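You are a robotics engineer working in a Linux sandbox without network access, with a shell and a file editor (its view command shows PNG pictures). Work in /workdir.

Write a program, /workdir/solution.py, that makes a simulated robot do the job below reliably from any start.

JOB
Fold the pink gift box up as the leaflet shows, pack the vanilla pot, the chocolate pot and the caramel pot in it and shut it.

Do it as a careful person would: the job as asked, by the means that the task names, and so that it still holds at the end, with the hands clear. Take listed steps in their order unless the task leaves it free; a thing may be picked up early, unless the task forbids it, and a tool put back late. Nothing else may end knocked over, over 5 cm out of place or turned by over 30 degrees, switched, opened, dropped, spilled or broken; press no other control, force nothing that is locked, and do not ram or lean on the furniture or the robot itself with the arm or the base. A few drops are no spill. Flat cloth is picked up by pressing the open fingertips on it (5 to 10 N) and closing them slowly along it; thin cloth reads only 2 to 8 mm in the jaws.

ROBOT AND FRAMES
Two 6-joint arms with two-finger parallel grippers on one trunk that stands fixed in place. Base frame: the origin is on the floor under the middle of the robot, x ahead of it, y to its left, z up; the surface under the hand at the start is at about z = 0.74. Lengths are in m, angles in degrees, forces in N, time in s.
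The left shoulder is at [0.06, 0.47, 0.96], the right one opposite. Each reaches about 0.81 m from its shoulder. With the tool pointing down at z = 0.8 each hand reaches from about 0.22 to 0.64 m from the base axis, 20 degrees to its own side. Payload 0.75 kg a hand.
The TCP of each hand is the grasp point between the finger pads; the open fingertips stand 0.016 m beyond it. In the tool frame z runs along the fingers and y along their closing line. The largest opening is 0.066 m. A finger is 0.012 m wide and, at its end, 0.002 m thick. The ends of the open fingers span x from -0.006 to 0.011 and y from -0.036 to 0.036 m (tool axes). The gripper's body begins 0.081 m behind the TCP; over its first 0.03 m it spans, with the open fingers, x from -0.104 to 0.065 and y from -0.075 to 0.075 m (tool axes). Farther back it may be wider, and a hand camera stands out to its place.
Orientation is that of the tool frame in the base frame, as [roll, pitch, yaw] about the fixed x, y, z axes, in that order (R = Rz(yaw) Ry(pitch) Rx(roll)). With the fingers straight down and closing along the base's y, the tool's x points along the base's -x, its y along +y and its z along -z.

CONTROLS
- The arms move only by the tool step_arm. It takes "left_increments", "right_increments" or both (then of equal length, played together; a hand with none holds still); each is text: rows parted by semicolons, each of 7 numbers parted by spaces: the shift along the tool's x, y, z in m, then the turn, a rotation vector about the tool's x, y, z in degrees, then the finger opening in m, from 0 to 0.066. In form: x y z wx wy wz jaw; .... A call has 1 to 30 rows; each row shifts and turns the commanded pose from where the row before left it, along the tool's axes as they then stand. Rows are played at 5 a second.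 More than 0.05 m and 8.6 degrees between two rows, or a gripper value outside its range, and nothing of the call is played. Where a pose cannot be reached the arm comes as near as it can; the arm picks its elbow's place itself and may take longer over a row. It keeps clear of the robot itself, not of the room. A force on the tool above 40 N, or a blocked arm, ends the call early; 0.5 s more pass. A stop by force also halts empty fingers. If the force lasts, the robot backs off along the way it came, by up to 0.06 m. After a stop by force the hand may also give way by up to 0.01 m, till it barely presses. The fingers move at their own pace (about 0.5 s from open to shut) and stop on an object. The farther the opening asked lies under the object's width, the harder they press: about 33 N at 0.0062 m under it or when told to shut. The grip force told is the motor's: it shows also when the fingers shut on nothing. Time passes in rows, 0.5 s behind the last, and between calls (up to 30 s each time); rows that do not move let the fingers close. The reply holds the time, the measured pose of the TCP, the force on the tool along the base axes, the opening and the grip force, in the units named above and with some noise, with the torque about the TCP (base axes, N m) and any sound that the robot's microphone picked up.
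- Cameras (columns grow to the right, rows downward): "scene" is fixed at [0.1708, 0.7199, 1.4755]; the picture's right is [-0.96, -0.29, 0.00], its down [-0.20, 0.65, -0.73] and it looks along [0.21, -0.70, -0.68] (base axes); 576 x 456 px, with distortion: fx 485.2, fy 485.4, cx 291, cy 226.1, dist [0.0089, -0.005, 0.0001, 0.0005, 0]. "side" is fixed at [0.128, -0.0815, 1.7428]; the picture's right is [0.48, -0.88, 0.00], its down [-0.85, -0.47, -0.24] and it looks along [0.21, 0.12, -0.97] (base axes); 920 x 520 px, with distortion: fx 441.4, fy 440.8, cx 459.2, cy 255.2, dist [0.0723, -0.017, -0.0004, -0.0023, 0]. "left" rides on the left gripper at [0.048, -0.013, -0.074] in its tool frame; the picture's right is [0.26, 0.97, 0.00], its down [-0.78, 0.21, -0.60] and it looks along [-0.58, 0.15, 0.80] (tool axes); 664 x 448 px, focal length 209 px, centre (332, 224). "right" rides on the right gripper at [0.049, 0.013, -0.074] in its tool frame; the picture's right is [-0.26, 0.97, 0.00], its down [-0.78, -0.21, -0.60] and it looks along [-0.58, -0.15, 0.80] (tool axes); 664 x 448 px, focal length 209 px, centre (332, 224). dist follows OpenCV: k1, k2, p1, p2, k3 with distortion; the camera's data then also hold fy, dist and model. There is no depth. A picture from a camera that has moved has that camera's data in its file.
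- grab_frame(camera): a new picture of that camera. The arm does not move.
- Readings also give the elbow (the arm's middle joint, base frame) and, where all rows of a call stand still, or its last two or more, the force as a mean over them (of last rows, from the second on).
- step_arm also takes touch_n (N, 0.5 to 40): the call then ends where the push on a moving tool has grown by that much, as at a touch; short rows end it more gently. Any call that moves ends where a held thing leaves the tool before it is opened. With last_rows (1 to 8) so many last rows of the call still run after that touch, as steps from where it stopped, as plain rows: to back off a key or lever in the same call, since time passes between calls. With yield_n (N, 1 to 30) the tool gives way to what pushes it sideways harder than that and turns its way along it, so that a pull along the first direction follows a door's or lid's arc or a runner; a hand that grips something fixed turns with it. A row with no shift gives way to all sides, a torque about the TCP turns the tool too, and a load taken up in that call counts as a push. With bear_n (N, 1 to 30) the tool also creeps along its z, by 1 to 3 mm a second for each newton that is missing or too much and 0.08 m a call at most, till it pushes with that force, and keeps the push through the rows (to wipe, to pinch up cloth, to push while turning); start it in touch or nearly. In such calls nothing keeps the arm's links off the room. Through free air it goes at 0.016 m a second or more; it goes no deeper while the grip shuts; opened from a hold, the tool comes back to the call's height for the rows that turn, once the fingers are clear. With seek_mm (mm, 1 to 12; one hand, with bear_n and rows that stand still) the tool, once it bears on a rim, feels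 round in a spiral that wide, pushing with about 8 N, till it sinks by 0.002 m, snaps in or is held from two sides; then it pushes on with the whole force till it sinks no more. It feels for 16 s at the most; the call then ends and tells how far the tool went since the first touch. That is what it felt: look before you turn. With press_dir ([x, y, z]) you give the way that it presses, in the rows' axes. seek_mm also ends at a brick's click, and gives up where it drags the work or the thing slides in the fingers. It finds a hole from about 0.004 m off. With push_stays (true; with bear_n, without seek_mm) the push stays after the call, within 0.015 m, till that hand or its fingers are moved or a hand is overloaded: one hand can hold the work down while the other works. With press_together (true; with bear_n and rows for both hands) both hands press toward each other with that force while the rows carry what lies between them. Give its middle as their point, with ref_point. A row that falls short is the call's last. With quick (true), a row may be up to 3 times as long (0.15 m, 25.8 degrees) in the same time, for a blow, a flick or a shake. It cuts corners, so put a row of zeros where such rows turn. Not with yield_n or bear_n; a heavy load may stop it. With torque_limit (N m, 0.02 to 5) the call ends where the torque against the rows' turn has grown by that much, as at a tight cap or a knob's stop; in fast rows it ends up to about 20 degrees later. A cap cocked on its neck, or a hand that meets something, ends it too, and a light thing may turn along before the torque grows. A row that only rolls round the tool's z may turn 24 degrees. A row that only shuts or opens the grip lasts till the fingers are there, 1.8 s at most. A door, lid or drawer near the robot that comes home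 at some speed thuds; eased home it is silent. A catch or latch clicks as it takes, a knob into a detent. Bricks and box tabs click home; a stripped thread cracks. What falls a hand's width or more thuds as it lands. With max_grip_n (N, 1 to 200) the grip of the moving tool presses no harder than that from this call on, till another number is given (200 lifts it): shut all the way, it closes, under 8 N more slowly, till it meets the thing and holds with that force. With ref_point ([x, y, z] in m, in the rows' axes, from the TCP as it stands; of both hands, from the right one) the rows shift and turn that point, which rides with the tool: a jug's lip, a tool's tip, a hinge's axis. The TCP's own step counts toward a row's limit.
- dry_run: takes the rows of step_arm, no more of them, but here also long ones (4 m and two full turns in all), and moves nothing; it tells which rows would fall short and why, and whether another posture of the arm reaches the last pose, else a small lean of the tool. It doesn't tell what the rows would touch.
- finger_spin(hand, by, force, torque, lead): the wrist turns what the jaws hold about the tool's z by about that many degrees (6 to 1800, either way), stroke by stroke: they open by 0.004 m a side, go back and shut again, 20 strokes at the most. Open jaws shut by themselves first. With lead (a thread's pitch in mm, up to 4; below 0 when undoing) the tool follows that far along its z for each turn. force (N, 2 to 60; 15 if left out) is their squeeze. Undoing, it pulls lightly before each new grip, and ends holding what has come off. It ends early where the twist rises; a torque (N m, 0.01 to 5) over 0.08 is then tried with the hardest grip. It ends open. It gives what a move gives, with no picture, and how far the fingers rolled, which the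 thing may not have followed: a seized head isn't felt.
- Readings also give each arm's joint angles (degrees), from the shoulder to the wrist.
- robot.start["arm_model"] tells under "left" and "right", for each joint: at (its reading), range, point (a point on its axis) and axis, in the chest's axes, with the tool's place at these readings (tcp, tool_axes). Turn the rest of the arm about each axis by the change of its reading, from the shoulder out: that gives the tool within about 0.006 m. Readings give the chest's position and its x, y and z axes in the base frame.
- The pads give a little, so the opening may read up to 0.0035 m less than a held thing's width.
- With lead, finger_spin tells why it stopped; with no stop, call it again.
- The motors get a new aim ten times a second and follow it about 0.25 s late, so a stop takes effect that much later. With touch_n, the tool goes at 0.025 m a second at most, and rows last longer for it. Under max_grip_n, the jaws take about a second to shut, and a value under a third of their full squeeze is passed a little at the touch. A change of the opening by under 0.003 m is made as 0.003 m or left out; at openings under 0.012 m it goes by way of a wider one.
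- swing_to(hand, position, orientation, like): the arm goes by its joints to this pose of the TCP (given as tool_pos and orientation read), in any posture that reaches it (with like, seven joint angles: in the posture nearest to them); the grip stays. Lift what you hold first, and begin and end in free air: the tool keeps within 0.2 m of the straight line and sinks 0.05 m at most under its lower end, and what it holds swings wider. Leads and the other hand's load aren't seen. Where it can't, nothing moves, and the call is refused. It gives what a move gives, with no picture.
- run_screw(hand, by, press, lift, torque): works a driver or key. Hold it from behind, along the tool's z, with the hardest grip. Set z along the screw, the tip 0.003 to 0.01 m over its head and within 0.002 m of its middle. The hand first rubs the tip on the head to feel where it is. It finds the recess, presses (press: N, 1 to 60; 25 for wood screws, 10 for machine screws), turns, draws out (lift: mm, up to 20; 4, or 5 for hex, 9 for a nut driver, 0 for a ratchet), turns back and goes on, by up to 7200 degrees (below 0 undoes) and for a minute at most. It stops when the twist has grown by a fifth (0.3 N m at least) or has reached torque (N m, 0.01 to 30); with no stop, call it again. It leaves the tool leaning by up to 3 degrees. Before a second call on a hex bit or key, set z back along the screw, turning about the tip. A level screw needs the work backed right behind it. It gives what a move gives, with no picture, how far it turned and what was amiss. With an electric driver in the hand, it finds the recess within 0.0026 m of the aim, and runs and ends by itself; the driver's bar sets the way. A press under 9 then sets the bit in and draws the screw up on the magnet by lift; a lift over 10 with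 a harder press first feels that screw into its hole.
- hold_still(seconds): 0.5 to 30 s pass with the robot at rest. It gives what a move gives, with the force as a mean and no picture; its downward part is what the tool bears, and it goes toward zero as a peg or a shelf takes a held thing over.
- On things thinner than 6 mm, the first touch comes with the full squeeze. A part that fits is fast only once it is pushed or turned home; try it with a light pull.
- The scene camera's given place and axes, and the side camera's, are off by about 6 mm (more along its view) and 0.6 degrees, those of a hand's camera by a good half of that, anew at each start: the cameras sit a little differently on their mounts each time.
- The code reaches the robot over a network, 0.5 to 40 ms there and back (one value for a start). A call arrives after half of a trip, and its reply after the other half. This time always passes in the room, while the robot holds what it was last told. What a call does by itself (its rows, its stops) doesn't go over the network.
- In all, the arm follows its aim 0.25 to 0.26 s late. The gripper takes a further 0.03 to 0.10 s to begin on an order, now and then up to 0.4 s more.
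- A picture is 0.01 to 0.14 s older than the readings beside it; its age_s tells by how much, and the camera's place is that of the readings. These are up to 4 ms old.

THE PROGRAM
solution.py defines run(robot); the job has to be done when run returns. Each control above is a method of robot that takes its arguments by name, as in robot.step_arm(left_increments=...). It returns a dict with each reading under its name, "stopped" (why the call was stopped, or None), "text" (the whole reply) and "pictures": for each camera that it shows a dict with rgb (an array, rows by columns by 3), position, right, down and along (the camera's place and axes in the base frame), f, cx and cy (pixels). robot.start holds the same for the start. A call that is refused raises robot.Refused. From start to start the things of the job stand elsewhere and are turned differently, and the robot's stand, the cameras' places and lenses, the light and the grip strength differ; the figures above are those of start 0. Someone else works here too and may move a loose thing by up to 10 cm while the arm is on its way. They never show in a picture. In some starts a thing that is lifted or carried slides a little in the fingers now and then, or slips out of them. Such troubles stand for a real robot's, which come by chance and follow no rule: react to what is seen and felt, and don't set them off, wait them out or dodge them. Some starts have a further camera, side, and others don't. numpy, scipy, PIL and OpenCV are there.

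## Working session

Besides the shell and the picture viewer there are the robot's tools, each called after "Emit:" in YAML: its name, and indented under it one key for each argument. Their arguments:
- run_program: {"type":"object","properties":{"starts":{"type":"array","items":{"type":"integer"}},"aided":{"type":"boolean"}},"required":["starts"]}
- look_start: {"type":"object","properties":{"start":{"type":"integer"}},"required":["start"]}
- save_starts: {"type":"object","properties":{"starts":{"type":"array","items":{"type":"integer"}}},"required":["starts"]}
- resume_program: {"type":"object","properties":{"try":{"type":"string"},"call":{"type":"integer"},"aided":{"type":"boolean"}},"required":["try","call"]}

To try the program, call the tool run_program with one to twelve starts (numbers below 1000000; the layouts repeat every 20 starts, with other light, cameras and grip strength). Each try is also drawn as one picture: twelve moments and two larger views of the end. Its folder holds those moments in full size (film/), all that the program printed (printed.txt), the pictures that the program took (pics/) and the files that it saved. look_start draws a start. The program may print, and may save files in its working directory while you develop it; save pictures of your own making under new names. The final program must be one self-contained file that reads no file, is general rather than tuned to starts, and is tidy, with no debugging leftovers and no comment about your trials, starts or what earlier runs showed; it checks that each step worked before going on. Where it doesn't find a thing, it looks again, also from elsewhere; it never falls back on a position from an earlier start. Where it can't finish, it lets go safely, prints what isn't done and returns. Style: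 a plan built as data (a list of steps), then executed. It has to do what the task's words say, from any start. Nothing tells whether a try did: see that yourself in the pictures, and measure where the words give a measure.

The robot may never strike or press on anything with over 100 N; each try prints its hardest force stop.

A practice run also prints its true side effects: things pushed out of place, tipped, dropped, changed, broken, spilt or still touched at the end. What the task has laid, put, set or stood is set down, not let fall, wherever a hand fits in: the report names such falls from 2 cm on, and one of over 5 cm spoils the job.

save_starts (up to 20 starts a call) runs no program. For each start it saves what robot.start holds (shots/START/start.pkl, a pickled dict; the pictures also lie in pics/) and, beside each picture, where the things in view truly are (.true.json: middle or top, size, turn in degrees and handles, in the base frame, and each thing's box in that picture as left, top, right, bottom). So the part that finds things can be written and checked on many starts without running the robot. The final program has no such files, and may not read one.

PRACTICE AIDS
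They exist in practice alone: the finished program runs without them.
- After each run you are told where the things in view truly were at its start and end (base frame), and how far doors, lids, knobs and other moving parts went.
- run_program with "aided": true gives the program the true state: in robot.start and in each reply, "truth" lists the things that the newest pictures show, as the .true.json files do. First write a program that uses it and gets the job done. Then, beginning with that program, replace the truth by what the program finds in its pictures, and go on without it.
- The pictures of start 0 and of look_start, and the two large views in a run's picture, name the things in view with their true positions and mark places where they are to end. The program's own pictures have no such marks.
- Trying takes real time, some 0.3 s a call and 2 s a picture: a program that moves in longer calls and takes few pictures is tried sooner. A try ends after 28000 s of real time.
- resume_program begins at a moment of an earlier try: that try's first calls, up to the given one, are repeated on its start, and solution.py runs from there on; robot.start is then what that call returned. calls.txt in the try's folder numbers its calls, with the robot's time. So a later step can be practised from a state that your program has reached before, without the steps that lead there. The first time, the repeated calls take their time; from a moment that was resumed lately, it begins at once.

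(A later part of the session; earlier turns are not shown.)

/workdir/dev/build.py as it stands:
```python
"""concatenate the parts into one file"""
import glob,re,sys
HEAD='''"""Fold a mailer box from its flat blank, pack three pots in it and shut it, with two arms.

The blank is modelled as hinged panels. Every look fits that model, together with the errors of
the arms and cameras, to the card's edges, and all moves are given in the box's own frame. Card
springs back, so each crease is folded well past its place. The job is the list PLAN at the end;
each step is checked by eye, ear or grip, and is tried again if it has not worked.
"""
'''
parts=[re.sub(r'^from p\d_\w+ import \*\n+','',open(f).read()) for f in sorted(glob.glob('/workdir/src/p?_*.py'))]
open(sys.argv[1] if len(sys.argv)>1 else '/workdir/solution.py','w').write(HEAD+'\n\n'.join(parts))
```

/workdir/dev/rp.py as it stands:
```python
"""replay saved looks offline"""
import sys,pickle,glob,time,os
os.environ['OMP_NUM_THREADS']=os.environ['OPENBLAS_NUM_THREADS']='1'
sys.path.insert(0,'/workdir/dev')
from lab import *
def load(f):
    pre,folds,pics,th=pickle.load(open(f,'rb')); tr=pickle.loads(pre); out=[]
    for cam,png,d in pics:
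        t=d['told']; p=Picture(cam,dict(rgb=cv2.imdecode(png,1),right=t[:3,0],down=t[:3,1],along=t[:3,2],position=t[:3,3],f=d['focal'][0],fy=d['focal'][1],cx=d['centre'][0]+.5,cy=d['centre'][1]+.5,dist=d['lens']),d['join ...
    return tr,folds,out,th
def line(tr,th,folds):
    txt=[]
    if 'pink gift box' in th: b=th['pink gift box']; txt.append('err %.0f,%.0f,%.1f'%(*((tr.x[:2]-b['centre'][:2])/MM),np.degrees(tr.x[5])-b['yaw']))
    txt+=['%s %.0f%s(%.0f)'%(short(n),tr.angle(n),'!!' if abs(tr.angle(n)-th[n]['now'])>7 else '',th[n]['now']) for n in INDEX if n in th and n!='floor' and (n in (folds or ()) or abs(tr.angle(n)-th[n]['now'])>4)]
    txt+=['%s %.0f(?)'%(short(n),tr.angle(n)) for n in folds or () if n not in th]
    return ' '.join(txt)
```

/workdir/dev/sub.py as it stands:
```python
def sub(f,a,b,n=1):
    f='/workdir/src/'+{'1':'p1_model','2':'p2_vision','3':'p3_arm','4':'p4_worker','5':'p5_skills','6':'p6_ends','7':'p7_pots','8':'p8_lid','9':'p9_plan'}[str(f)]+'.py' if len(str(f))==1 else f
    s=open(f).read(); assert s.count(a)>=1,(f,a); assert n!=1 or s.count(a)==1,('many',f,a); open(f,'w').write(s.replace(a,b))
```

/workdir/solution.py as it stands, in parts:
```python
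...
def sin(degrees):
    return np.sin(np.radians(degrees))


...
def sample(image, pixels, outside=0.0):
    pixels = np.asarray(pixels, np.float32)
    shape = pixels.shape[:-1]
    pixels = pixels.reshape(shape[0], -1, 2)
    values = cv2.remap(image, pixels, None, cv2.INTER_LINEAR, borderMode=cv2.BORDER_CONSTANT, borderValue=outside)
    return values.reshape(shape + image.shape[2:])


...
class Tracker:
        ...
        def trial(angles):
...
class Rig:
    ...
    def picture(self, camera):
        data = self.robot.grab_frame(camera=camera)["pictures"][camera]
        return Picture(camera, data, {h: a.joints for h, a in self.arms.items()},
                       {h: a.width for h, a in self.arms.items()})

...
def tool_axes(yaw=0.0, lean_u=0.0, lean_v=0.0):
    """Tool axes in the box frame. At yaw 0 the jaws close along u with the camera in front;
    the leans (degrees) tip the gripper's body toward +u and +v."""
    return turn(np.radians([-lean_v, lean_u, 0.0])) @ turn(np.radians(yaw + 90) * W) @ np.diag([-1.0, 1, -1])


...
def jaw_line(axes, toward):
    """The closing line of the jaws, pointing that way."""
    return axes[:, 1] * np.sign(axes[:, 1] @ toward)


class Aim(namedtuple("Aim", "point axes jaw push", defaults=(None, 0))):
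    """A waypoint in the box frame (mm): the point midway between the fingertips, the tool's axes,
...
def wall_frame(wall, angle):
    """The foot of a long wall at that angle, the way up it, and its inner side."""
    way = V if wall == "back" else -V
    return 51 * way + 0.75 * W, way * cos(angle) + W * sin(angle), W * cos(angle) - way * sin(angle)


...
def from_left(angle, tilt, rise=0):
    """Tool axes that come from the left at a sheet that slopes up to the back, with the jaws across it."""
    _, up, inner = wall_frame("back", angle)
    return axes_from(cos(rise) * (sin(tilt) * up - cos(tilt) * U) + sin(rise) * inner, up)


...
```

```bash
cd /workdir; grep -n "trial\|BOX" src/*.py | cut -c1-170; awk 'length>126 {print FILENAME": "FNR": "$0}' src/*.py
```

```text
src/p2_vision.py:91:    BOX, FOLDS = np.arange(6), np.arange(6, 22)
src/p2_vision.py:368:        def trial(angles):
src/p2_vision.py:377:        best = trial(likely)
src/p2_vision.py:383:                others = [trial({**angles, name: angle}) for angle in ramp(span.min() - 20, span.max() + 12, 13)]
src/p5_skills.py: 123:         return Aim(tip + 33 * jaw_line(axes, V), axes, 66, force * inner + np.interp(angle, [30, 70], [3, 0]) * V * (force > 0))
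src/p5_skills.py: 170:         push = np.interp(angle, [50, 100, 128, 151], [0, 4.5, 4, 0]) * inner - np.interp(angle, [65, 90, 128, 151], [0, 11, 8, 0]) * W
src/p5_skills.py: 171:         return Aim(foot + 55.8 * up - 84 * U + 20 * wall_frame("back", angle + lid)[1], from_left(angle + lid, 40), 0, effort * push)
src/p6_ends.py: 108:         inner = held[0] * U + (reach - 3 - 4.8 * sin(swing)) * out + np.interp(sin(swing), [0, 1], [held[1], -17]) * V + height * W
src/p6_ends.py: 129:     rests = {LEFT: Aim((-140, 0, 1.5), tool_axes(0, -12, 3), 0, 15), RIGHT: Aim((104, 0, 57.5), tool_axes(-90, 18, -5), 0, 16)}
src/p7_pots.py: 100:                 + [(22.5 * cos(a + step), 22.5 * sin(a + step) * s, 0, -21.5 * s) for s in (-1, 1) for a in range(30, 151, 20)])
src/p7_pots.py: 110:         card = sample(np.float32((picture.pink > 0.85) & (picture.light > 4.2)), (2 * pixel + pixel.mean(1, keepdims=True)) / 3)
src/p7_pots.py: 152:     lookouts = [Aim((u, v, 230), tool_axes(0, 12), 66) for u, v in ((40, -30), (40, 90), (170, 90), (300, 90), (300, -30), (170, -30))]
src/p7_pots.py: 156:         choices = [[Aim(middle + end * reach * axis + 75 * W, tool_axes(yaw, 15), 66) for reach in (50, 25) for yaw in (0, 45, 90)]
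src/p7_pots.py: 185:     put = min(lattice(free, range(0, 360, 30), (0, 12, 24, 34)), key=lambda way: hardship(job, name, setting(*way)) + way[2] / 6)
```

```bash
cd /workdir; sed -n 86,96p src/p2_vision.py; sed -n 364,390p src/p2_vision.py; sed -n 96,190p src/p7_pots.py
```

```text
Cap = namedtuple("Cap", "score place colour")


class Tracker:
    """One Gaussian estimate of the box's place and folds, the joints' offsets and the cameras' mounts."""
    BOX, FOLDS = np.arange(6), np.arange(6, 22)
    OFFSETS = {"left": np.arange(22, 28), "right": np.arange(28, 34)}
    PLAY = {"left": np.arange(34, 40), "right": np.arange(40, 46)}
    MOUNT = {name: np.arange(46, 52) + 6 * i for i, name in enumerate(("left", "right", "scene", "side"))}
    PLAY_SPREAD = np.r_[[0.6 * MM] * 3, np.radians([0.15] * 3)]
    LEAST_MATCH = 0.68
        """Update the belief after work on some folds. Each lies at its likely angle or, if that doesn't fit,
        is sought from there to its former ones."""
        start = self.belief()

        def trial(angles):
            self.believe(start)
            for name, angle in angles.items():
                self.expect(name, angle, 5)
            match = self.update(pictures)
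            odds = sum(3 * np.log(1 + ((self.angle(name) - angle) / 8) ** 2) for name, angle in likely.items())
            found = np.concatenate([picture.matches for picture in pictures])
            return Fit(sum(map(self.agreement, pictures)) - odds, match, self.belief(), found)

        best = trial(likely)
        for name in sorted(likely, key=INDEX.get):
            own = best.found[best.found[:, 0] == INDEX[name], 1]
            if len(own) < 12 or own.mean() < 0.85 or best.match < 0.8:
                self.believe(best.belief)
                angles, span = {other: self.angle(other) for other in likely}, np.r_[former[name], likely[name]]
                others = [trial({**angles, name: angle}) for angle in ramp(span.min() - 20, span.max() + 12, 13)]
                best = max([best] + others, key=lambda fit: fit.score)
        self.believe(best.belief)
        return best

    def strays(self, fit):
        return [p.name for p, loose in zip(PANELS[1:], self.loose) if loose and fit.shows(p.name) < 0.2]

def outline_fit(views, guesses, blur):
    """For each guess, how well the pictures' edges run along its silhouette."""
    def outline(step):
        return ([(r, 0, h + step, 0) for r in (-24, 24) for h in range(-15, 16, 10)]
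                + [(22.5 * cos(a + step), 22.5 * sin(a + step) * s, 0, -21.5 * s) for s in (-1, 1) for a in range(30, 151, 20)])

    total = 0
    for view in views:
        picture = view[0]
        down, right = np.gradient(picture.colour, axis=(0, 1))
        edge = ((right + 1j * down) ** 2).sum(2) / ((down ** 2 + right ** 2).sum(2) + 0.02 ** 2) * picture.clear
        field = cv2.GaussianBlur(np.dstack([edge.real, edge.imag]).astype(np.float32), (0, 0), blur)
        pixel, onward = (on_pots(view, guesses, outline(step)) for step in (0, 1))
        along = -(sample(field, pixel) @ (1, 1j) * (unit(onward - pixel) @ (1, -1j)) ** 2).real
        card = sample(np.float32((picture.pink > 0.85) & (picture.light > 4.2)), (2 * pixel + pixel.mean(1, keepdims=True)) / 3)
        total += np.maximum(along.mean(1) - card.mean(1), 0) ** 2
    return np.sqrt(total / len(views))


def groove_fit(views, guess):
    """How clearly the dark line under the cap shows."""
    band = [(24 * sin(a), 24 * cos(a), h, 0) for a in range(-50, 51, 5) for h in np.arange(9.5, 19.6, 0.5)]
    lights = [sample(view[0].light, on_pots(view, guess[None], band)).reshape(21, -1) for view in views]
    return np.mean([np.median((np.minimum(light[:, :-8], light[:, 8:]) - light[:, 4:-4]).max(1)) for light in lights])


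def refine_guess(views, guess):
    for step, blur in ((2.6, 2.0), (1.3, 1.0)):
        guesses = guess + lattice(*[np.arange(-2, 3) * MM] * 3, np.arange(-3, 4) * 2.3, [0]) * step
        scores = outline_fit(views, guesses, blur)
        guess = guesses[scores.argmax()]
    return scores.max(), guess


def search_pot(views, xs, ys):
    """The best few guesses at a lying or standing pot in a region, with their scores."""
    axes = [(heading, 0) for heading in range(0, 180, 20)] + [(0, 90)]
    sets = [lattice(xs, ys, [TABLE_Z + 28 * MM], [heading], [rise]) for heading, rise in axes]
    guesses, scores = np.vstack(sets), np.concatenate([outline_fit(views, guesses, 2.5) for guesses in sets])
    found = []
    for _ in range(4):
        best = guesses[scores.argmax()]
        scores[(norm(guesses[:, :2] - best[:2], axis=1) < 20 * MM) & (np.abs(pot_axis(guesses) @ pot_axis(best)) > 0.7)] = -1
        found.append(refine_guess(views, best))
    return sorted(found, key=lambda one: -one[0])


def view_from(job, name, aim):
    job.travel(RIGHT, aim)
    picture = job.look(RIGHT)
    picture.clear = job.tracker.clear_view(picture, other_pots(job, name))
    return picture, job.tracker.eye(picture)


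def seek_pot(job, name):
    """Search the table and the box for a pot, first from high up, then from beyond either of its ends."""
    lookouts = [Aim((u, v, 230), tool_axes(0, 12), 66) for u, v in ((40, -30), (40, 90), (170, 90), (300, 90), (300, -30), (170, -30))]
    views = [view_from(job, name, aim) for aim in lookouts if job.reaches(RIGHT, aim)]
    for _, guess in search_pot(views, np.arange(0.2, 0.6, 5 * MM), np.arange(-0.36, 0.2, 5 * MM))[:3]:
        middle, axis = in_box_frame(job, guess * (1, 1, 1, 1, 0))
        choices = [[Aim(middle + end * reach * axis + 75 * W, tool_axes(yaw, 15), 66) for reach in (50, 25) for yaw in (0, 45, 90)]
                   for end in (-1, 1)]
        views = [view_from(job, name, min(aims, key=lambda aim: hardship(job, name, aim))) for aims in choices]
        score, guess = search_pot(views, *guess[:2, None] + np.arange(-16, 17, 4) * MM)[0]
        if score > 0.45:
            return max(guess, guess + (0, 0, 0, 180, 0), key=lambda guess: groove_fit(views, guess))
    raise Trouble(f"the {name} pot is not in sight")


def stand_up(job, name, guess):
    """Grip a lying pot from its cap's side, turn it upright in the air and set it down where a pot has stood.
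    Set down a little aslant, it rocks on to its foot."""
    def holding(centre, way, up, lean, side):
        axes = axes_from(cos(lean) * up + sin(lean) * way, side * (cos(lean) * way - sin(lean) * up))
        return Aim(centre + 10 * axes[:, 2], axes)

    def taking(lean, side, roll):
        return holding(middle, axis, turn(np.radians(roll) * axis) @ W, lean, side)

    def setting(home, heading, slant):
        centre = box_point(job, job.homes[int(home)]) + (21.5 * cos(slant) + 24 * sin(slant) - 43) * W
        return holding(centre, cos(heading) * U + sin(heading) * V, W, 90 - take[0] - slant, -take[1])

    middle, axis = in_box_frame(job, guess)
    free = [i for i, home in enumerate(job.homes) if all(norm(home - cap) > 58 * MM for cap in other_pots(job, name))]
    if not free:
        raise Trouble(f"there is no room to stand the {name} pot")
    take = min(lattice((45, 30, 15, 0), (-1, 1), (0, -15, 15, -30, 30)),
               key=lambda way: hardship(job, name, taking(*way)) - way[0] / 8 + abs(way[2]) / 10)
    put = min(lattice(free, range(0, 360, 30), (0, 12, 24, 34)), key=lambda way: hardship(job, name, setting(*way)) + way[2] / 6)
    grasp, down = taking(*take), setting(*put)
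    job.travel(RIGHT, grasp.moved(w=60).opened(66))
    grip_pot(job, name, grasp)
    job.go(RIGHT, grasp.moved(w=8), grasp.moved(w=70), step=12, slack=15)
    job.engaged[RIGHT], job.tracker.pots[name] = None, job.homes[int(put[0])]
```

```bash
cd /workdir/dev; python3 - <<'E'
from sub import sub
sub(2,'    BOX, FOLDS = np.arange(6), np.arange(6, 22)','    FOLDS = np.arange(6, 22)')
sub(2,'trial(','fit_at(',3)
sub(5,'''        return Aim(tip + 33 * jaw_line(axes, V), axes, 66, force * inner + np.interp(angle, [30, 70], [3, 0]) * V * (force > 0))
''','''        push = force * inner + np.interp(angle, [30, 70], [3, 0]) * V * (force > 0)
        return Aim(tip + 33 * jaw_line(axes, V), axes, 66, push)
''')
sub(5,'''        push = np.interp(angle, [50, 100, 128, 151], [0, 4.5, 4, 0]) * inner - np.interp(angle, [65, 90, 128, 151], [0, 11, 8, 0]) * W
        return Aim(foot + 55.8 * up - 84 * U + 20 * wall_frame("back", angle + lid)[1], from_left(angle + lid, 40), 0, effort * push)
''','''        push = (np.interp(angle, [50, 100, 128, 151], [0, 4.5, 4, 0]) * inner
                - np.interp(angle, [65, 90, 128, 151], [0, 11, 8, 0]) * W)
        point = foot + 55.8 * up - 84 * U + 20 * wall_frame("back", angle + lid)[1]
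        return Aim(point, from_left(angle + lid, 40), 0, effort * push)
''')
sub(6,'''        inner = held[0] * U + (reach - 3 - 4.8 * sin(swing)) * out + np.interp(sin(swing), [0, 1], [held[1], -17]) * V + height * W
''','''        inner = (held[0] * U + (reach - 3 - 4.8 * sin(swing)) * out
                 + np.interp(sin(swing), [0, 1], [held[1], -17]) * V + height * W)
''')
sub(6,'''3), 0, 15), RIGHT: Aim((104''','''3), 0, 15),
             RIGHT: Aim((104''')
sub(7,'''0, -21.5 * s) for s in (-1, 1) for a in range(30, 151, 20)])''','''0, -21.5 * s)
                   for s in (-1, 1) for a in range(30, 151, 20)])''')
sub(7,'''        card = sample(np.float32((picture.pink > 0.85) & (picture.light > 4.2)), (2 * pixel + pixel.mean(1, keepdims=True)) / 3)
''','''        inside = (2 * pixel + pixel.mean(1, keepdims=True)) / 3
        card = sample(np.float32((picture.pink > 0.85) & (picture.light > 4.2)), inside)
''')
sub(7,'''tool_axes(0, 12), 66) for u, v in''','''tool_axes(0, 12), 66)
                for u, v in''')
sub(7,'''tool_axes(yaw, 15), 66) for reach in (50, 25) for yaw in (0, 45, 90)]
                   for end in (-1, 1)]''','''tool_axes(yaw, 15), 66)
                    for reach in (50, 25) for yaw in (0, 45, 90)] for end in (-1, 1)]''')
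sub(7,'''(0, 12, 24, 34)), key=lambda way''','''(0, 12, 24, 34)),
              key=lambda way''')
E
grep -n "\.BOX\|BOX\b" *.py | grep -v built | head -3; timeout 550 python3 fk.py 2 27 2>&1 | grep -v "^STEP" | tr '\n' ';' | cut -c1-900; cd ..; python3 dev/build.py; python3 -c "import solution; print(len(solution.PLAN))"; cp -r src dev/src_110; cp solution.py dev/built_110.py
```

```text
c2_vision.py:77:    BOX, FOLDS = np.arange(6), np.arange(6, 22)
   fold_front:127 7 hands/base 12;   fold_front:129 2 hands/base 12;   fold_front:130 1 hands/base 12;   fold_front:133 45 hands/base 4;   fold_front:135 14 hands/base 4;   pry:79 9 r gap=-11;   raise_back:157 2 l gap=4;   crease_back:183 9 r gap=-4 hands/base 10;   crease_back:183 30 hands/base 10;   crease_back:187 8 l gap=-8;   fold_ear:230 9 r gap=-4 hands/base 10;   fold_ear:230 30 hands/base 10;   stand_wall:256 9 l gap=-0;   stand_wall:256 45 hands/base 11;   stand_wall:259 4 hands/base 11;   stand_wall:260 6 hands/base 11;   stand_wall:270 7 l gap=1;   lock_end:142 8 l gap=1;   TROUBLE the tab has not clicked ['lock_end:144', 'rs:48'];   raise_end:57 9 l gap=-1;   lock_end:142 9 r gap=-10;   TROUBLE the tab has not clicked ['lock_end:144', 'rs:48'];   hover_over:221 9 r gap=-1;   fold_tuck:62 6 l gap=2;   enter_tuck:130 7 l gap=1;   enter_tuck:137 7 r gap=-7;   press_lid:154 7 r 
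28
```

Emit:
run_program:
  starts: [79,80,81,82,83,84,85,86,93,94,95,107]

```text
start 79: the program ran to its end; ended at 1143 s after 484 calls; force stops 1, the hardest at 40 N; side effects: none; picture: runs/110_start79/film.png
truly, at the start (base frame, m): pink gift box middle [0.352, 0.162, 0.741], turned -104.0 degrees; vanilla pot middle [0.304, -0.19, 0.771], turned -83.0 degrees; pink gift box inside top [0.356, 0.161, 0.742], turned -104.0 degrees; chocolate pot middle [0.389, -0.161, 0.771], turned -71.0 degrees; caramel pot middle [0.474, -0.132, 0.771], turned -59.0 degrees; pink gift box front wall middle [0.275, 0.181, 0.741], turned to 0.0 degrees (shut 90.0, open 0.0); pink gift box right outer wall middle [0.318, 0.032, 0.741], turned to -0.0 degrees (shut 90.0, open 0.0); pink gift box back wall middle [0.428, 0.142, 0.741], turned to -0.0 degrees (shut 90.0, open 0.0); pink gift box right front ear middle [0.246, 0.059, 0.741], turned to -0.0 degrees (shut 90.0, open 0.0); pink gift box right back ear middle [0.395, 0.021, 0.741], turned to 0.0 degrees (shut 90.0, open 0.0); pink gift box right wall top middle [0.311, 0.002, 0.741], turned to -0.0 degrees (shut 90.0, open 0.0); pink gift box right inner wall middle [0.304, -0.026, 0.741], turned to -0.0 degrees (shut 90.0, open 0.0); pink gift box left outer wall middle [0.385, 0.291, 0.741], turned to -0.0 degrees (shut 90.0, open 0.0); pink gift box left front ear middle [0.308, 0.302, 0.741], turned to -0.0 degrees (shut 90.0, open 0.0); pink gift box lid middle [0.504, 0.123, 0.741], turned to -0.0 degrees (shut 90.0, open 0.0); pink gift box left back ear middle [0.458, 0.264, 0.741], turned to 0.0 degrees (shut 90.0, open 0.0)
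truly, at the end (base frame, m): pink gift box middle [0.351, 0.065, 0.741], turned -93.0 degrees; vanilla pot middle [0.356, 0.122, 0.763], turned -1.0 degrees; chocolate pot middle [0.354, 0.065, 0.763], turned -72.0 degrees; caramel pot middle [0.35, 0.009, 0.763], turned -91.0 degrees; pink gift box right wall top middle [0.345, -0.039, 0.797], turned to 93.8 degrees (shut 90.0, open 0.0); pink gift box right outer wall middle [0.344, -0.041, 0.769], turned to 89.5 degrees (shut 90.0, open 0.0); pot board middle [0.389, -0.161, 0.745], turned -71.0 degrees; pink gift box right lid wing middle [0.344, -0.033, 0.774], turned to 88.9 degrees (shut 90.0, open 0.0); pink gift box right front ear middle [0.315, -0.037, 0.768], turned to 89.4 degrees (shut 90.0, open 0.0); pink gift box right inner wall middle [0.345, -0.036, 0.769], turned to 85.4 degrees (shut 90.0, open 0.0); pink gift box left wall top middle [0.357, 0.168, 0.797], turned to 87.8 degrees (shut 90.0, open 0.0); pink gift box lid middle [0.351, 0.065, 0.795], turned to 91.0 degrees (shut 90.0, open 0.0); pink gift box left front ear middle [0.328, 0.17, 0.768], turned to 89.4 degrees (shut 90.0, open 0.0); pink gift box left outer wall middle [0.357, 0.17, 0.769], turned to 89.5 degrees (shut 90.0, open 0.0); pink gift box left inner wall middle [0.357, 0.165, 0.77], turned to 91.5 degrees (shut 90.0, open 0.0); pink gift box left lid wing middle [0.356, 0.162, 0.774], turned to 88.9 degrees (shut 90.0, open 0.0)
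truly, parts that move: pink gift box front wall turns from 90 (shut) to 0 (open) degrees: 0 at the start, 0 to 149.1 on the way, 89.1 at the end; pink gift box right outer wall turns from 90 (shut) to 0 (open) degrees: -0 at the start, -0.2 to 90.5 on the way, 89.5 at the end; pink gift box back wall turns from 90 (shut) to 0 (open) degrees: -0 at the start, -0.1 to 147.1 on the way, 91.4 at the end; pink gift box right front ear turns from 90 (shut) to 0 (open) degrees: -0 at the start, -27.7 to 149 on the way, 89.4 at the end; pink gift box right back ear turns from 90 (shut) to 0 (open) degrees: 0 at the start, -1.3 to 150.5 on the way, 89.5 at the end; pink gift box right wall top turns from 90 (shut) to 0 (open) degrees: -0 at the start, -1.2 to 96.4 on the way, 93.8 at the end; pink gift box right inner wall turns from 90 (shut) to 0 (open) degrees: -0 at the start, -0 to 140 on the way, 85.4 at the end; pink gift box left outer wall turns from 90 (shut) to 0 (open) degrees: -0 at the start, -0.4 to 90.5 on the way, 89.5 at the end
Done: find the blank
Done: find the pots
Done: slide the blank between the hands
  start the front wall: the flap has slipped out of the nip
Done: start the front wall
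Done: raise the front wall
  start the left wing: the flap has slipped out of the nip
Done: start the left wing
Done: start the left end
Done: start the right end
Done: lift the back wall
Done: raise the back wall
Done: fold in the left back ear
Done: fold in the left front ear
Done: fold in the right back ear
Done: fold in the right front ear
Done: stand the front wall upright
Done: raise the right end wall
Done: lock the right end wall
Done: raise the left end wall
Done: lock the left end wall
Done: slide the box to the pots
  pack the vanilla pot: stopped in row 3 (right hand): the force on the tool passed its limit at 40 N (the readings are from after the stop); the commanded pose is now the measured one
Done: pack the vanilla pot
Done: pack the chocolate pot
Done: pack the caramel pot
Done: fold the lid's wings
Done: fold the tuck flap
Done: put the wings inside the end walls
Done: put the tuck flap inside the front wall
Done: press the lid shut

start 80: the program ran to its end; ended at 1131 s after 481 calls; force stops 0; side effects: none; picture: runs/110_start80/film.png
truly, at the start (base frame, m): pink gift box middle [0.31, 0.139, 0.741], turned -91.0 degrees; vanilla pot middle [0.292, -0.182, 0.771], turned -89.0 degrees; pink gift box inside top [0.314, 0.139, 0.742], turned -91.0 degrees; chocolate pot middle [0.379, -0.161, 0.771], turned -77.0 degrees; caramel pot middle [0.467, -0.141, 0.771], turned -65.0 degrees; pink gift box back wall middle [0.389, 0.137, 0.741], turned to -0.0 degrees (shut 90.0, open 0.0); pink gift box front wall middle [0.231, 0.14, 0.741], turned to 0.0 degrees (shut 90.0, open 0.0); pink gift box right outer wall middle [0.307, 0.005, 0.741], turned to -0.0 degrees (shut 90.0, open 0.0); pink gift box right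 back ear middle [0.385, 0.012, 0.741], turned to 0.0 degrees (shut 90.0, open 0.0); pot board middle [0.379, -0.161, 0.745], turned -77.0 degrees; pink gift box lid middle [0.467, 0.136, 0.741], turned to -0.0 degrees (shut 90.0, open 0.0); pink gift box right wall top middle [0.307, -0.026, 0.741], turned to -0.0 degrees (shut 90.0, open 0.0); pink gift box right inner wall middle [0.306, -0.055, 0.741], turned to -0.0 degrees (shut 90.0, open 0.0); pink gift box right front ear middle [0.23, 0.015, 0.741], turned to -0.0 degrees (shut 90.0, open 0.0); pink gift box right lid wing middle [0.466, 0.018, 0.741], turned to 0.0 degrees (shut 90.0, open 0.0); pink gift box left back ear middle [0.39, 0.263, 0.741], turned to 0.0 degrees (shut 90.0, open 0.0)
truly, at the end (base frame, m): pink gift box middle [0.34, 0.07, 0.741], turned -88.0 degrees; vanilla pot middle [0.342, 0.131, 0.763], turned -84.0 degrees; chocolate pot middle [0.342, 0.07, 0.763], turned -72.0 degrees; caramel pot middle [0.345, 0.011, 0.763], turned -60.0 degrees; pink gift box right wall top middle [0.343, -0.034, 0.797], turned to 94.2 degrees (shut 90.0, open 0.0); pot board middle [0.379, -0.161, 0.745], turned -77.0 degrees; pink gift box right front ear middle [0.314, -0.034, 0.768], turned to 89.4 degrees (shut 90.0, open 0.0); pink gift box right outer wall middle [0.343, -0.036, 0.769], turned to 89.5 degrees (shut 90.0, open 0.0); pink gift box right lid wing middle [0.343, -0.028, 0.774], turned to 88.9 degrees (shut 90.0, open 0.0); pink gift box right inner wall middle [0.343, -0.031, 0.769], turned to 85.0 degrees (shut 90.0, open 0.0); pink gift box right back ear middle [0.372, -0.033, 0.767], turned to 89.5 degrees (shut 90.0, open 0.0); pink gift box left wall top middle [0.337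, 0.174, 0.797], turned to 89.8 degrees (shut 90.0, open 0.0); pink gift box lid middle [0.34, 0.07, 0.795], turned to 91.0 degrees (shut 90.0, open 0.0); pink gift box left outer wall middle [0.337, 0.176, 0.769], turned to 89.5 degrees (shut 90.0, open 0.0); pink gift box left front ear middle [0.308, 0.173, 0.768], turned to 89.4 degrees (shut 90.0, open 0.0); pink gift box left inner wall middle [0.337, 0.171, 0.77], turned to 89.5 degrees (shut 90.0, open 0.0)
truly, parts that move: pink gift box back wall turns from 90 (shut) to 0 (open) degrees: -0 at the start, -0.1 to 147.4 on the way, 91.4 at the end; pink gift box front wall turns from 90 (shut) to 0 (open) degrees: 0 at the start, 0 to 148.8 on the way, 89.1 at the end; pink gift box right outer wall turns from 90 (shut) to 0 (open) degrees: -0 at the start, -0.8 to 90.5 on the way, 89.5 at the end; pink gift box right back ear turns from 90 (shut) to 0 (open) degrees: 0 at the start, -1.7 to 152.3 on the way, 89.5 at the end; pink gift box lid turns from 90 (shut) to 0 (open) degrees: -0 at the start, -73.3 to 91 on the way, 91 at the end; pink gift box right wall top turns from 90 (shut) to 0 (open) degrees: -0 at the start, -2.3 to 97.2 on the way, 94.2 at the end; pink gift box right inner wall turns from 90 (shut) to 0 (open) degrees: -0 at the start, -0.1 to 139.3 on the way, 85 at the end; pink gift box right front ear turns from 90 (shut) to 0 (open) degrees: -0 at the start, -26.7 to 150 on the way, 89.4 at the end
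Done: find the blank
Done: find the pots
Done: slide the blank between the hands
  start the front wall: the flap has slipped out of the nip
Done: start the front wall
Done: raise the front wall
Done: start the left wing
Done: start the left end
  start the right end: the flap has slipped out of the nip
Done: start the right end
Done: lift the back wall
Done: raise the back wall
Done: fold in the left back ear
Done: fold in the left front ear
Done: fold in the right back ear
Done: fold in the right front ear
Done: stand the front wall upright
Done: raise the right end wall
Done: lock the right end wall
Done: raise the left end wall
Done: lock the left end wall
Done: slide the box to the pots
Done: pack the vanilla pot
Done: pack the chocolate pot
Done: pack the caramel pot
Done: fold the lid's wings
Done: fold the tuck flap
Done: put the wings inside the end walls
Done: put the tuck flap inside the front wall
Done: press the lid shut

start 81: the program ran to its end; ended at 1135 s after 477 calls; force stops 0; side effects: none; picture: runs/110_start81/film.png
truly, at the start (base frame, m): pink gift box middle [0.329, 0.145, 0.741], turned -103.0 degrees; vanilla pot middle [0.313, -0.228, 0.771], turned -73.0 degrees; pink gift box inside top [0.333, 0.144, 0.742], turned -103.0 degrees; chocolate pot middle [0.392, -0.185, 0.771], turned -61.0 degrees; caramel pot middle [0.471, -0.142, 0.771], turned -49.0 degrees; pot board middle [0.392, -0.185, 0.745], turned -61.0 degrees; pink gift box right inner wall middle [0.287, -0.044, 0.741], turned to -0.0 degrees (shut 90.0, open 0.0); pink gift box back wall middle [0.407, 0.128, 0.741], turned to -0.0 degrees (shut 90.0, open 0.0); pink gift box front wall middle [0.253, 0.162, 0.741], turned to 0.0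 degrees (shut 90.0, open 0.0); pink gift box right back ear middle [0.377, 0.005, 0.741], turned to 0.0 degrees (shut 90.0, open 0.0); pink gift box right wall top middle [0.293, -0.015, 0.741], turned to -0.0 degrees (shut 90.0, open 0.0); pink gift box right lid wing middle [0.458, -0.005, 0.741], turned to 0.0 degrees (shut 90.0, open 0.0); pink gift box right outer wall middle [0.3, 0.014, 0.741], turned to -0.0 degrees (shut 90.0, open 0.0); pink gift box right front ear middle [0.226, 0.039, 0.741], turned to -0.0 degrees (shut 90.0, open 0.0); pink gift box lid middle [0.483, 0.11, 0.741], turned to -0.0 degrees (shut 90.0, open 0.0); pink gift box left outer wall middle [0.359, 0.276, 0.741], turned to -0.0 degrees (shut 90.0, open 0.0)
truly, at the end (base frame, m): pink gift box middle [0.343, 0.067, 0.741], turned -90.0 degrees; vanilla pot middle [0.346, 0.129, 0.763], turned -73.0 degrees; chocolate pot middle [0.344, 0.068, 0.763], turned -60.0 degrees; caramel pot middle [0.346, 0.011, 0.763], turned -49.0 degrees; pink gift box right wall top middle [0.343, -0.037, 0.797], turned to 94.6 degrees (shut 90.0, open 0.0); pink gift box right outer wall middle [0.343, -0.039, 0.769], turned to 89.5 degrees (shut 90.0, open 0.0); pink gift box right lid wing middle [0.343, -0.031, 0.774], turned to 88.9 degrees (shut 90.0, open 0.0); pink gift box right front ear middle [0.314, -0.037, 0.768], turned to 89.4 degrees (shut 90.0, open 0.0); pink gift box right inner wall middle [0.343, -0.034, 0.769], turned to 84.7 degrees (shut 90.0, open 0.0); pot board middle [0.392, -0.185, 0.745], turned -61.0 degrees; pink gift box right back ear middle [0.371, -0.037, 0.767], turned to 89.5 degrees (shut 90.0, open 0.0); pink gift box left wall top middle [0.343, 0.17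, 0.797], turned to 93.6 degrees (shut 90.0, open 0.0); pink gift box lid middle [0.343, 0.067, 0.795], turned to 91.1 degrees (shut 90.0, open 0.0); pink gift box left outer wall middle [0.343, 0.173, 0.769], turned to 89.5 degrees (shut 90.0, open 0.0); pink gift box left front ear middle [0.314, 0.17, 0.768], turned to 89.4 degrees (shut 90.0, open 0.0); pink gift box left lid wing middle [0.343, 0.165, 0.774], turned to 88.9 degrees (shut 90.0, open 0.0)
truly, parts that move: pink gift box right inner wall turns from 90 (shut) to 0 (open) degrees: -0 at the start, -0.7 to 134.2 on the way, 84.7 at the end; pink gift box back wall turns from 90 (shut) to 0 (open) degrees: -0 at the start, -0.1 to 146 on the way, 91.2 at the end; pink gift box front wall turns from 90 (shut) to 0 (open) degrees: 0 at the start, 0 to 148.4 on the way, 89.2 at the end; pink gift box right back ear turns from 90 (shut) to 0 (open) degrees: 0 at the start, -1.2 to 149.5 on the way, 89.5 at the end; pink gift box right wall top turns from 90 (shut) to 0 (open) degrees: -0 at the start, -1.5 to 96.3 on the way, 94.6 at the end; pink gift box right lid wing turns from 90 (shut) to 0 (open) degrees: 0 at the start, -0.5 to 114.6 on the way, 88.9 at the end; pink gift box right outer wall turns from 90 (shut) to 0 (open) degrees: -0 at the start, -0.2 to 90.5 on the way, 89.5 at the end; pink gift box right front ear turns from 90 (shut) to 0 (open) degrees: -0 at the start, -25.7 to 149 on the way, 89.4 at the end
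Done: find the blank
Done: find the pots
Done: slide the blank between the hands
  start the front wall: the flap has slipped out of the nip
Done: start the front wall
Done: raise the front wall
  start the left wing: the flap has slipped out of the nip
Done: start the left wing
Done: start the left end
Done: start the right end
Done: lift the back wall
Done: raise the back wall
Done: fold in the left back ear
Done: fold in the left front ear
Done: fold in the right back ear
Done: fold in the right front ear
Done: stand the front wall upright
Done: raise the right end wall
Done: lock the right end wall
Done: raise the left end wall
Done: lock the left end wall
Done: slide the box to the pots
Done: pack the vanilla pot
Done: pack the chocolate pot
Done: pack the caramel pot
Done: fold the lid's wings
Done: fold the tuck flap
Done: put the wings inside the end walls
Done: put the tuck flap inside the front wall
Done: press the lid shut

start 82: the program ran to its end; ended at 1117 s after 473 calls; force stops 0; side effects: none; picture: runs/110_start82/film.png
truly, at the start (base frame, m): pink gift box middle [0.315, 0.155, 0.741], turned -105.0 degrees; vanilla pot middle [0.318, -0.211, 0.771], turned -72.0 degrees; pink gift box inside top [0.318, 0.153, 0.742], turned -105.0 degrees; chocolate pot middle [0.396, -0.167, 0.771], turned -60.0 degrees; caramel pot middle [0.474, -0.122, 0.771], turned -48.0 degrees; pot board middle [0.396, -0.167, 0.745], turned -60.0 degrees; pink gift box back wall middle [0.391, 0.134, 0.741], turned to -0.0 degrees (shut 90.0, open 0.0); pink gift box left back ear middle [0.422, 0.255, 0.741], turned to 0.0 degrees (shut 90.0, open 0.0); pink gift box left outer wall middle [0.35, 0.284, 0.741], turned to -0.0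 degrees (shut 90.0, open 0.0); pink gift box lid middle [0.466, 0.113, 0.741], turned to -0.0 degrees (shut 90.0, open 0.0); pink gift box left lid wing middle [0.498, 0.227, 0.741], turned to 0.0 degrees (shut 90.0, open 0.0); pink gift box left wall top middle [0.358, 0.313, 0.741], turned to -0.0 degrees (shut 90.0, open 0.0); pink gift box front wall middle [0.239, 0.175, 0.741], turned to 0.0 degrees (shut 90.0, open 0.0); pink gift box left front ear middle [0.273, 0.296, 0.741], turned to -0.0 degrees (shut 90.0, open 0.0); pink gift box left inner wall middle [0.365, 0.342, 0.741], turned to -0.0 degrees (shut 90.0, open 0.0); pink gift box right back ear middle [0.356, 0.013, 0.741], turned to 0.0 degrees (shut 90.0, open 0.0)
truly, at the end (base frame, m): pink gift box middle [0.34, 0.072, 0.741], turned -86.0 degrees; vanilla pot middle [0.339, 0.13, 0.763], turned -70.0 degrees; pink gift box inside top [0.344, 0.073, 0.742], turned -86.0 degrees; chocolate pot middle [0.343, 0.072, 0.763], turned -57.0 degrees; caramel pot middle [0.346, 0.017, 0.763], turned -46.0 degrees; pink gift box right wall top middle [0.348, -0.031, 0.797], turned to 93.8 degrees (shut 90.0, open 0.0); pink gift box right front ear middle [0.319, -0.033, 0.768], turned to 89.5 degrees (shut 90.0, open 0.0); pink gift box right outer wall middle [0.348, -0.033, 0.769], turned to 89.5 degrees (shut 90.0, open 0.0); pink gift box right lid wing middle [0.347, -0.025, 0.774], turned to 88.9 degrees (shut 90.0, open 0.0); pot board middle [0.396, -0.167, 0.745], turned -60.0 degrees; pink gift box right inner wall middle [0.348, -0.028, 0.769], turned to 85.5 degrees (shut 90.0, open 0.0); pink gift box right back ear middle [0.376, -0.029, 0.767], turned to 89.5 degrees (shut 90.0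, open 0.0); pink gift box left wall top middle [0.332, 0.176, 0.797], turned to 94.8 degrees (shut 90.0, open 0.0); pink gift box left outer wall middle [0.332, 0.178, 0.769], turned to 89.5 degrees (shut 90.0, open 0.0); pink gift box left front ear middle [0.303, 0.173, 0.768], turned to 89.4 degrees (shut 90.0, open 0.0); pink gift box left lid wing middle [0.332, 0.17, 0.774], turned to 88.9 degrees (shut 90.0, open 0.0)
truly, parts that move: pink gift box back wall turns from 90 (shut) to 0 (open) degrees: -0 at the start, -0.1 to 146.4 on the way, 91.1 at the end; pink gift box left back ear turns from 90 (shut) to 0 (open) degrees: 0 at the start, -12.3 to 145.1 on the way, 89.5 at the end; pink gift box left outer wall turns from 90 (shut) to 0 (open) degrees: -0 at the start, -0.4 to 90.5 on the way, 89.5 at the end; pink gift box lid turns from 90 (shut) to 0 (open) degrees: -0 at the start, -70.3 to 91.2 on the way, 91.2 at the end; pink gift box left lid wing turns from 90 (shut) to 0 (open) degrees: 0 at the start, 0 to 115.5 on the way, 88.9 at the end; pink gift box left wall top turns from 90 (shut) to 0 (open) degrees: -0 at the start, -2.3 to 96.7 on the way, 94.8 at the end; pink gift box front wall turns from 90 (shut) to 0 (open) degrees: 0 at the start, 0 to 148.5 on the way, 89.2 at the end; pink gift box left front ear turns from 90 (shut) to 0 (open) degrees: -0 at the start, -25.9 to 145 on the way, 89.4 at the end
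Done: find the blank
Done: find the pots
Done: slide the blank between the hands
  start the front wall: the flap has slipped out of the nip
Done: start the front wall
Done: raise the front wall
Done: start the left wing
Done: start the left end
Done: start the right end
Done: lift the back wall
Done: raise the back wall
Done: fold in the left back ear
Done: fold in the left front ear
Done: fold in the right back ear
Done: fold in the right front ear
Done: stand the front wall upright
Done: raise the right end wall
Done: lock the right end wall
Done: raise the left end wall
Done: lock the left end wall
Done: slide the box to the pots
Done: pack the vanilla pot
Done: pack the chocolate pot
Done: pack the caramel pot
Done: fold the lid's wings
Done: fold the tuck flap
Done: put the wings inside the end walls
Done: put the tuck flap inside the front wall
Done: press the lid shut

start 83: the program ran to its end; ended at 1018 s after 439 calls; force stops 0; side effects: none; picture: runs/110_start83/film.png
truly, at the start (base frame, m): pink gift box middle [0.342, 0.165, 0.741], turned -115.0 degrees; vanilla pot middle [0.323, -0.186, 0.771], turned -88.0 degrees; pink gift box inside top [0.345, 0.163, 0.742], turned -115.0 degrees; chocolate pot middle [0.41, -0.164, 0.771], turned -76.0 degrees; caramel pot middle [0.498, -0.142, 0.771], turned -64.0 degrees; pink gift box back wall middle [0.413, 0.131, 0.741], turned to -0.0 degrees (shut 90.0, open 0.0); pot board middle [0.41, -0.164, 0.745], turned -76.0 degrees; pink gift box left back ear middle [0.465, 0.246, 0.741], turned to 0.0 degrees (shut 90.0, open 0.0); pink gift box left outer wall middle [0.398, 0.286, 0.741], turned to -0.0 degrees (shut 90.0, open 0.0); pink gift box front wall middle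 [0.27, 0.198, 0.741], turned to 0.0 degrees (shut 90.0, open 0.0); pink gift box lid middle [0.484, 0.099, 0.741], turned to -0.0 degrees (shut 90.0, open 0.0); pink gift box right inner wall middle [0.26, -0.011, 0.741], turned to -0.0 degrees (shut 90.0, open 0.0); pink gift box left wall top middle [0.411, 0.314, 0.741], turned to -0.0 degrees (shut 90.0, open 0.0); pink gift box right back ear middle [0.359, 0.018, 0.741], turned to 0.0 degrees (shut 90.0, open 0.0); pink gift box left front ear middle [0.324, 0.311, 0.741], turned to -0.0 degrees (shut 90.0, open 0.0); pink gift box right wall top middle [0.273, 0.015, 0.741], turned to -0.0 degrees (shut 90.0, open 0.0)
truly, at the end (base frame, m): pink gift box middle [0.342, 0.064, 0.741], turned -92.0 degrees; vanilla pot middle [0.343, 0.122, 0.763], turned -85.0 degrees; pink gift box inside top [0.346, 0.064, 0.742], turned -92.0 degrees; chocolate pot middle [0.343, 0.064, 0.763], turned -74.0 degrees; caramel pot middle [0.339, 0.005, 0.763], turned -62.0 degrees; pink gift box right wall top middle [0.337, -0.039, 0.797], turned to 94.0 degrees (shut 90.0, open 0.0); pink gift box right outer wall middle [0.337, -0.042, 0.769], turned to 89.5 degrees (shut 90.0, open 0.0); pink gift box right lid wing middle [0.337, -0.034, 0.774], turned to 88.9 degrees (shut 90.0, open 0.0); pink gift box right front ear middle [0.308, -0.038, 0.768], turned to 89.4 degrees (shut 90.0, open 0.0); pink gift box right inner wall middle [0.338, -0.037, 0.769], turned to 85.3 degrees (shut 90.0, open 0.0); pink gift box right back ear middle [0.366, -0.04, 0.767], turned to 89.5 degrees (shut 90.0, open 0.0); pot board middle [0.41, -0.164, 0.745], turned -76.0 degrees; pink gift box left wall top middle [0.346, 0.168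, 0.797], turned to 89.0 degrees (shut 90.0, open 0.0); pink gift box lid middle [0.342, 0.064, 0.795], turned to 91.2 degrees (shut 90.0, open 0.0); pink gift box left outer wall middle [0.346, 0.17, 0.769], turned to 89.5 degrees (shut 90.0, open 0.0); pink gift box left inner wall middle [0.346, 0.165, 0.77], turned to 90.2 degrees (shut 90.0, open 0.0)
truly, parts that move: pink gift box back wall turns from 90 (shut) to 0 (open) degrees: -0 at the start, -0 to 145.1 on the way, 91.1 at the end; pink gift box left back ear turns from 90 (shut) to 0 (open) degrees: 0 at the start, -9.7 to 146.5 on the way, 89.5 at the end; pink gift box left outer wall turns from 90 (shut) to 0 (open) degrees: -0 at the start, -0.2 to 90.5 on the way, 89.5 at the end; pink gift box front wall turns from 90 (shut) to 0 (open) degrees: 0 at the start, 0 to 147.6 on the way, 89.3 at the end; pink gift box lid turns from 90 (shut) to 0 (open) degrees: -0 at the start, -70.5 to 91.3 on the way, 91.2 at the end; pink gift box right inner wall turns from 90 (shut) to 0 (open) degrees: -0 at the start, -0 to 139.3 on the way, 85.3 at the end; pink gift box left wall top turns from 90 (shut) to 0 (open) degrees: -0 at the start, -3.2 to 90.2 on the way, 89 at the end; pink gift box right back ear turns from 90 (shut) to 0 (open) degrees: 0 at the start, -1.3 to 147.5 on the way, 89.5 at the end
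Done: find the blank
Done: find the pots
Done: slide the blank between the hands
Done: start the front wall
Done: raise the front wall
Done: start the left wing
Done: start the left end
Done: start the right end
Done: lift the back wall
Done: raise the back wall
Done: fold in the left back ear
Done: fold in the left front ear
Done: fold in the right back ear
Done: fold in the right front ear
Done: stand the front wall upright
Done: raise the right end wall
Done: lock the right end wall
Done: raise the left end wall
Done: lock the left end wall
Done: slide the box to the pots
Done: pack the vanilla pot
Done: pack the chocolate pot
Done: pack the caramel pot
Done: fold the lid's wings
Done: fold the tuck flap
Done: put the wings inside the end walls
Done: put the tuck flap inside the front wall
Done: press the lid shut

start 84: the program ran to its end; ended at 1078 s after 434 calls; force stops 0; side effects: none; picture: runs/110_start84/film.png
truly, at the start (base frame, m): pink gift box middle [0.351, 0.177, 0.741], turned -87.0 degrees; vanilla pot middle [0.343, -0.139, 0.771], turned -116.0 degrees; pink gift box inside top [0.355, 0.177, 0.742], turned -87.0 degrees; chocolate pot middle [0.43, -0.16, 0.771], turned -104.0 degrees; caramel pot middle [0.517, -0.182, 0.771], turned -92.0 degrees; pink gift box back wall middle [0.43, 0.181, 0.741], turned to -0.0 degrees (shut 90.0, open 0.0); pink gift box right back ear middle [0.435, 0.056, 0.741], turned to 0.0 degrees (shut 90.0, open 0.0); pink gift box right outer wall middle [0.358, 0.043, 0.741], turned to -0.0 degrees (shut 90.0, open 0.0); pink gift box lid middle [0.507, 0.186, 0.741], turned to -0.0 degrees (shut 90.0, open 0.0); pink gift box front wall middle [0.272, 0.172, 0.741], turned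 to 0.0 degrees (shut 90.0, open 0.0); pink gift box right wall top middle [0.36, 0.013, 0.741], turned to -0.0 degrees (shut 90.0, open 0.0); pink gift box right lid wing middle [0.515, 0.068, 0.741], turned to 0.0 degrees (shut 90.0, open 0.0); pink gift box right front ear middle [0.281, 0.047, 0.741], turned to -0.0 degrees (shut 90.0, open 0.0); pink gift box right inner wall middle [0.362, -0.017, 0.741], turned to -0.0 degrees (shut 90.0, open 0.0); pink gift box left back ear middle [0.421, 0.307, 0.741], turned to 0.0 degrees (shut 90.0, open 0.0); pink gift box left outer wall middle [0.343, 0.311, 0.741], turned to -0.0 degrees (shut 90.0, open 0.0)
truly, at the end (base frame, m): pink gift box middle [0.331, 0.069, 0.741], turned -91.0 degrees; vanilla pot middle [0.336, 0.13, 0.763], turned -114.0 degrees; pink gift box inside top [0.335, 0.069, 0.742], turned -91.0 degrees; chocolate pot middle [0.333, 0.072, 0.763], turned -101.0 degrees; caramel pot middle [0.333, 0.01, 0.763], turned -89.0 degrees; pink gift box right wall top middle [0.33, -0.034, 0.797], turned to 94.3 degrees (shut 90.0, open 0.0); pink gift box right outer wall middle [0.33, -0.037, 0.769], turned to 89.5 degrees (shut 90.0, open 0.0); pink gift box right lid wing middle [0.329, -0.029, 0.774], turned to 88.9 degrees (shut 90.0, open 0.0); pink gift box right front ear middle [0.3, -0.034, 0.768], turned to 89.5 degrees (shut 90.0, open 0.0); pink gift box right inner wall middle [0.33, -0.032, 0.769], turned to 85.0 degrees (shut 90.0, open 0.0); pot board middle [0.43, -0.16, 0.745], turned -104.0 degrees; pink gift box left wall top middle [0.333, 0.173, 0.797], turned to 94.7 degrees (shut 90.0, open 0.0); pink gift box left outer wall middle [0.333, 0.175, 0.769], turned to 89.5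 degrees (shut 90.0, open 0.0); pink gift box left front ear middle [0.304, 0.173, 0.768], turned to 89.4 degrees (shut 90.0, open 0.0); pink gift box left lid wing middle [0.332, 0.167, 0.774], turned to 88.9 degrees (shut 90.0, open 0.0); pink gift box left inner wall middle [0.333, 0.17, 0.769], turned to 84.5 degrees (shut 90.0, open 0.0)
truly, parts that move: pink gift box back wall turns from 90 (shut) to 0 (open) degrees: -0 at the start, -0.1 to 145.8 on the way, 91.4 at the end; pink gift box right back ear turns from 90 (shut) to 0 (open) degrees: 0 at the start, -1.3 to 146.3 on the way, 89.4 at the end; pink gift box right outer wall turns from 90 (shut) to 0 (open) degrees: -0 at the start, -0.2 to 90.5 on the way, 89.5 at the end; pink gift box lid turns from 90 (shut) to 0 (open) degrees: -0 at the start, -69.4 to 91.1 on the way, 91 at the end; pink gift box front wall turns from 90 (shut) to 0 (open) degrees: 0 at the start, 0 to 150.4 on the way, 89.1 at the end; pink gift box right wall top turns from 90 (shut) to 0 (open) degrees: -0 at the start, -0 to 97.1 on the way, 94.3 at the end; pink gift box right lid wing turns from 90 (shut) to 0 (open) degrees: 0 at the start, -1.3 to 114.4 on the way, 88.9 at the end; pink gift box right front ear turns from 90 (shut) to 0 (open) degrees: -0 at the start, -28.1 to 152.6 on the way, 89.5 at the end
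Done: find the blank
Done: find the pots
Done: slide the blank between the hands
Done: start the front wall
Done: raise the front wall
Done: start the left wing
Done: start the left end
Done: start the right end
Done: lift the back wall
Done: raise the back wall
Done: fold in the left back ear
Done: fold in the left front ear
Done: fold in the right back ear
Done: fold in the right front ear
Done: stand the front wall upright
Done: raise the right end wall
Done: lock the right end wall
Done: raise the left end wall
Done: lock the left end wall
Done: slide the box to the pots
Done: pack the vanilla pot
Done: pack the chocolate pot
Done: pack the caramel pot
Done: fold the lid's wings
Done: fold the tuck flap
Done: put the wings inside the end walls
Done: put the tuck flap inside the front wall
Done: press the lid shut

start 85: the program ran to its end; ended at 1107 s after 477 calls; force stops 0; side effects: none; picture: runs/110_start85/film.png
truly, at the start (base frame, m): pink gift box middle [0.341, 0.149, 0.741], turned -95.0 degrees; vanilla pot middle [0.316, -0.184, 0.771], turned -101.0 degrees; pink gift box inside top [0.345, 0.149, 0.742], turned -95.0 degrees; chocolate pot middle [0.406, -0.182, 0.771], turned -89.0 degrees; caramel pot middle [0.496, -0.18, 0.771], turned -77.0 degrees; pink gift box back wall middle [0.42, 0.142, 0.741], turned to -0.0 degrees (shut 90.0, open 0.0); pink gift box left back ear middle [0.43, 0.267, 0.741], turned to 0.0 degrees (shut 90.0, open 0.0); pot board middle [0.406, -0.182, 0.745], turned -89.0 degrees; pink gift box left outer wall middle [0.354, 0.283, 0.741], turned to -0.0 degrees (shut 90.0, open 0.0); pink gift box front wall middle [0.263, 0.157, 0.741], turned to 0.0 degrees (shut 90.0, open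 0.0); pink gift box lid middle [0.497, 0.134, 0.741], turned to -0.0 degrees (shut 90.0, open 0.0); pink gift box left wall top middle [0.357, 0.313, 0.741], turned to -0.0 degrees (shut 90.0, open 0.0); pink gift box left front ear middle [0.276, 0.282, 0.741], turned to -0.0 degrees (shut 90.0, open 0.0); pink gift box left lid wing middle [0.51, 0.252, 0.741], turned to 0.0 degrees (shut 90.0, open 0.0); pink gift box right back ear middle [0.406, 0.017, 0.741], turned to 0.0 degrees (shut 90.0, open 0.0); pink gift box right outer wall middle [0.328, 0.016, 0.741], turned to -0.0 degrees (shut 90.0, open 0.0)
truly, at the end (base frame, m): pink gift box middle [0.342, 0.072, 0.741], turned -90.0 degrees; vanilla pot middle [0.344, 0.131, 0.763], turned -100.0 degrees; pink gift box inside top [0.346, 0.072, 0.742], turned -90.0 degrees; chocolate pot middle [0.344, 0.071, 0.763], turned -87.0 degrees; caramel pot middle [0.344, 0.013, 0.763], turned -75.0 degrees; pink gift box right wall top middle [0.343, -0.032, 0.797], turned to 94.6 degrees (shut 90.0, open 0.0); pink gift box right outer wall middle [0.343, -0.034, 0.769], turned to 89.5 degrees (shut 90.0, open 0.0); pink gift box right front ear middle [0.313, -0.032, 0.768], turned to 89.4 degrees (shut 90.0, open 0.0); pink gift box right lid wing middle [0.342, -0.026, 0.774], turned to 88.9 degrees (shut 90.0, open 0.0); pink gift box right inner wall middle [0.343, -0.029, 0.769], turned to 84.7 degrees (shut 90.0, open 0.0); pink gift box right back ear middle [0.371, -0.032, 0.767], turned to 89.5 degrees (shut 90.0, open 0.0); pot board middle [0.406, -0.182, 0.745], turned -89.0 degrees; pink gift box left wall top middle [0.342, 0.176, 0.797], turned to 94.7 degrees (shut 90.0, open 0.0); pink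 gift box lid middle [0.342, 0.072, 0.795], turned to 91.0 degrees (shut 90.0, open 0.0); pink gift box left outer wall middle [0.342, 0.178, 0.769], turned to 89.5 degrees (shut 90.0, open 0.0); pink gift box left front ear middle [0.313, 0.175, 0.768], turned to 89.4 degrees (shut 90.0, open 0.0)
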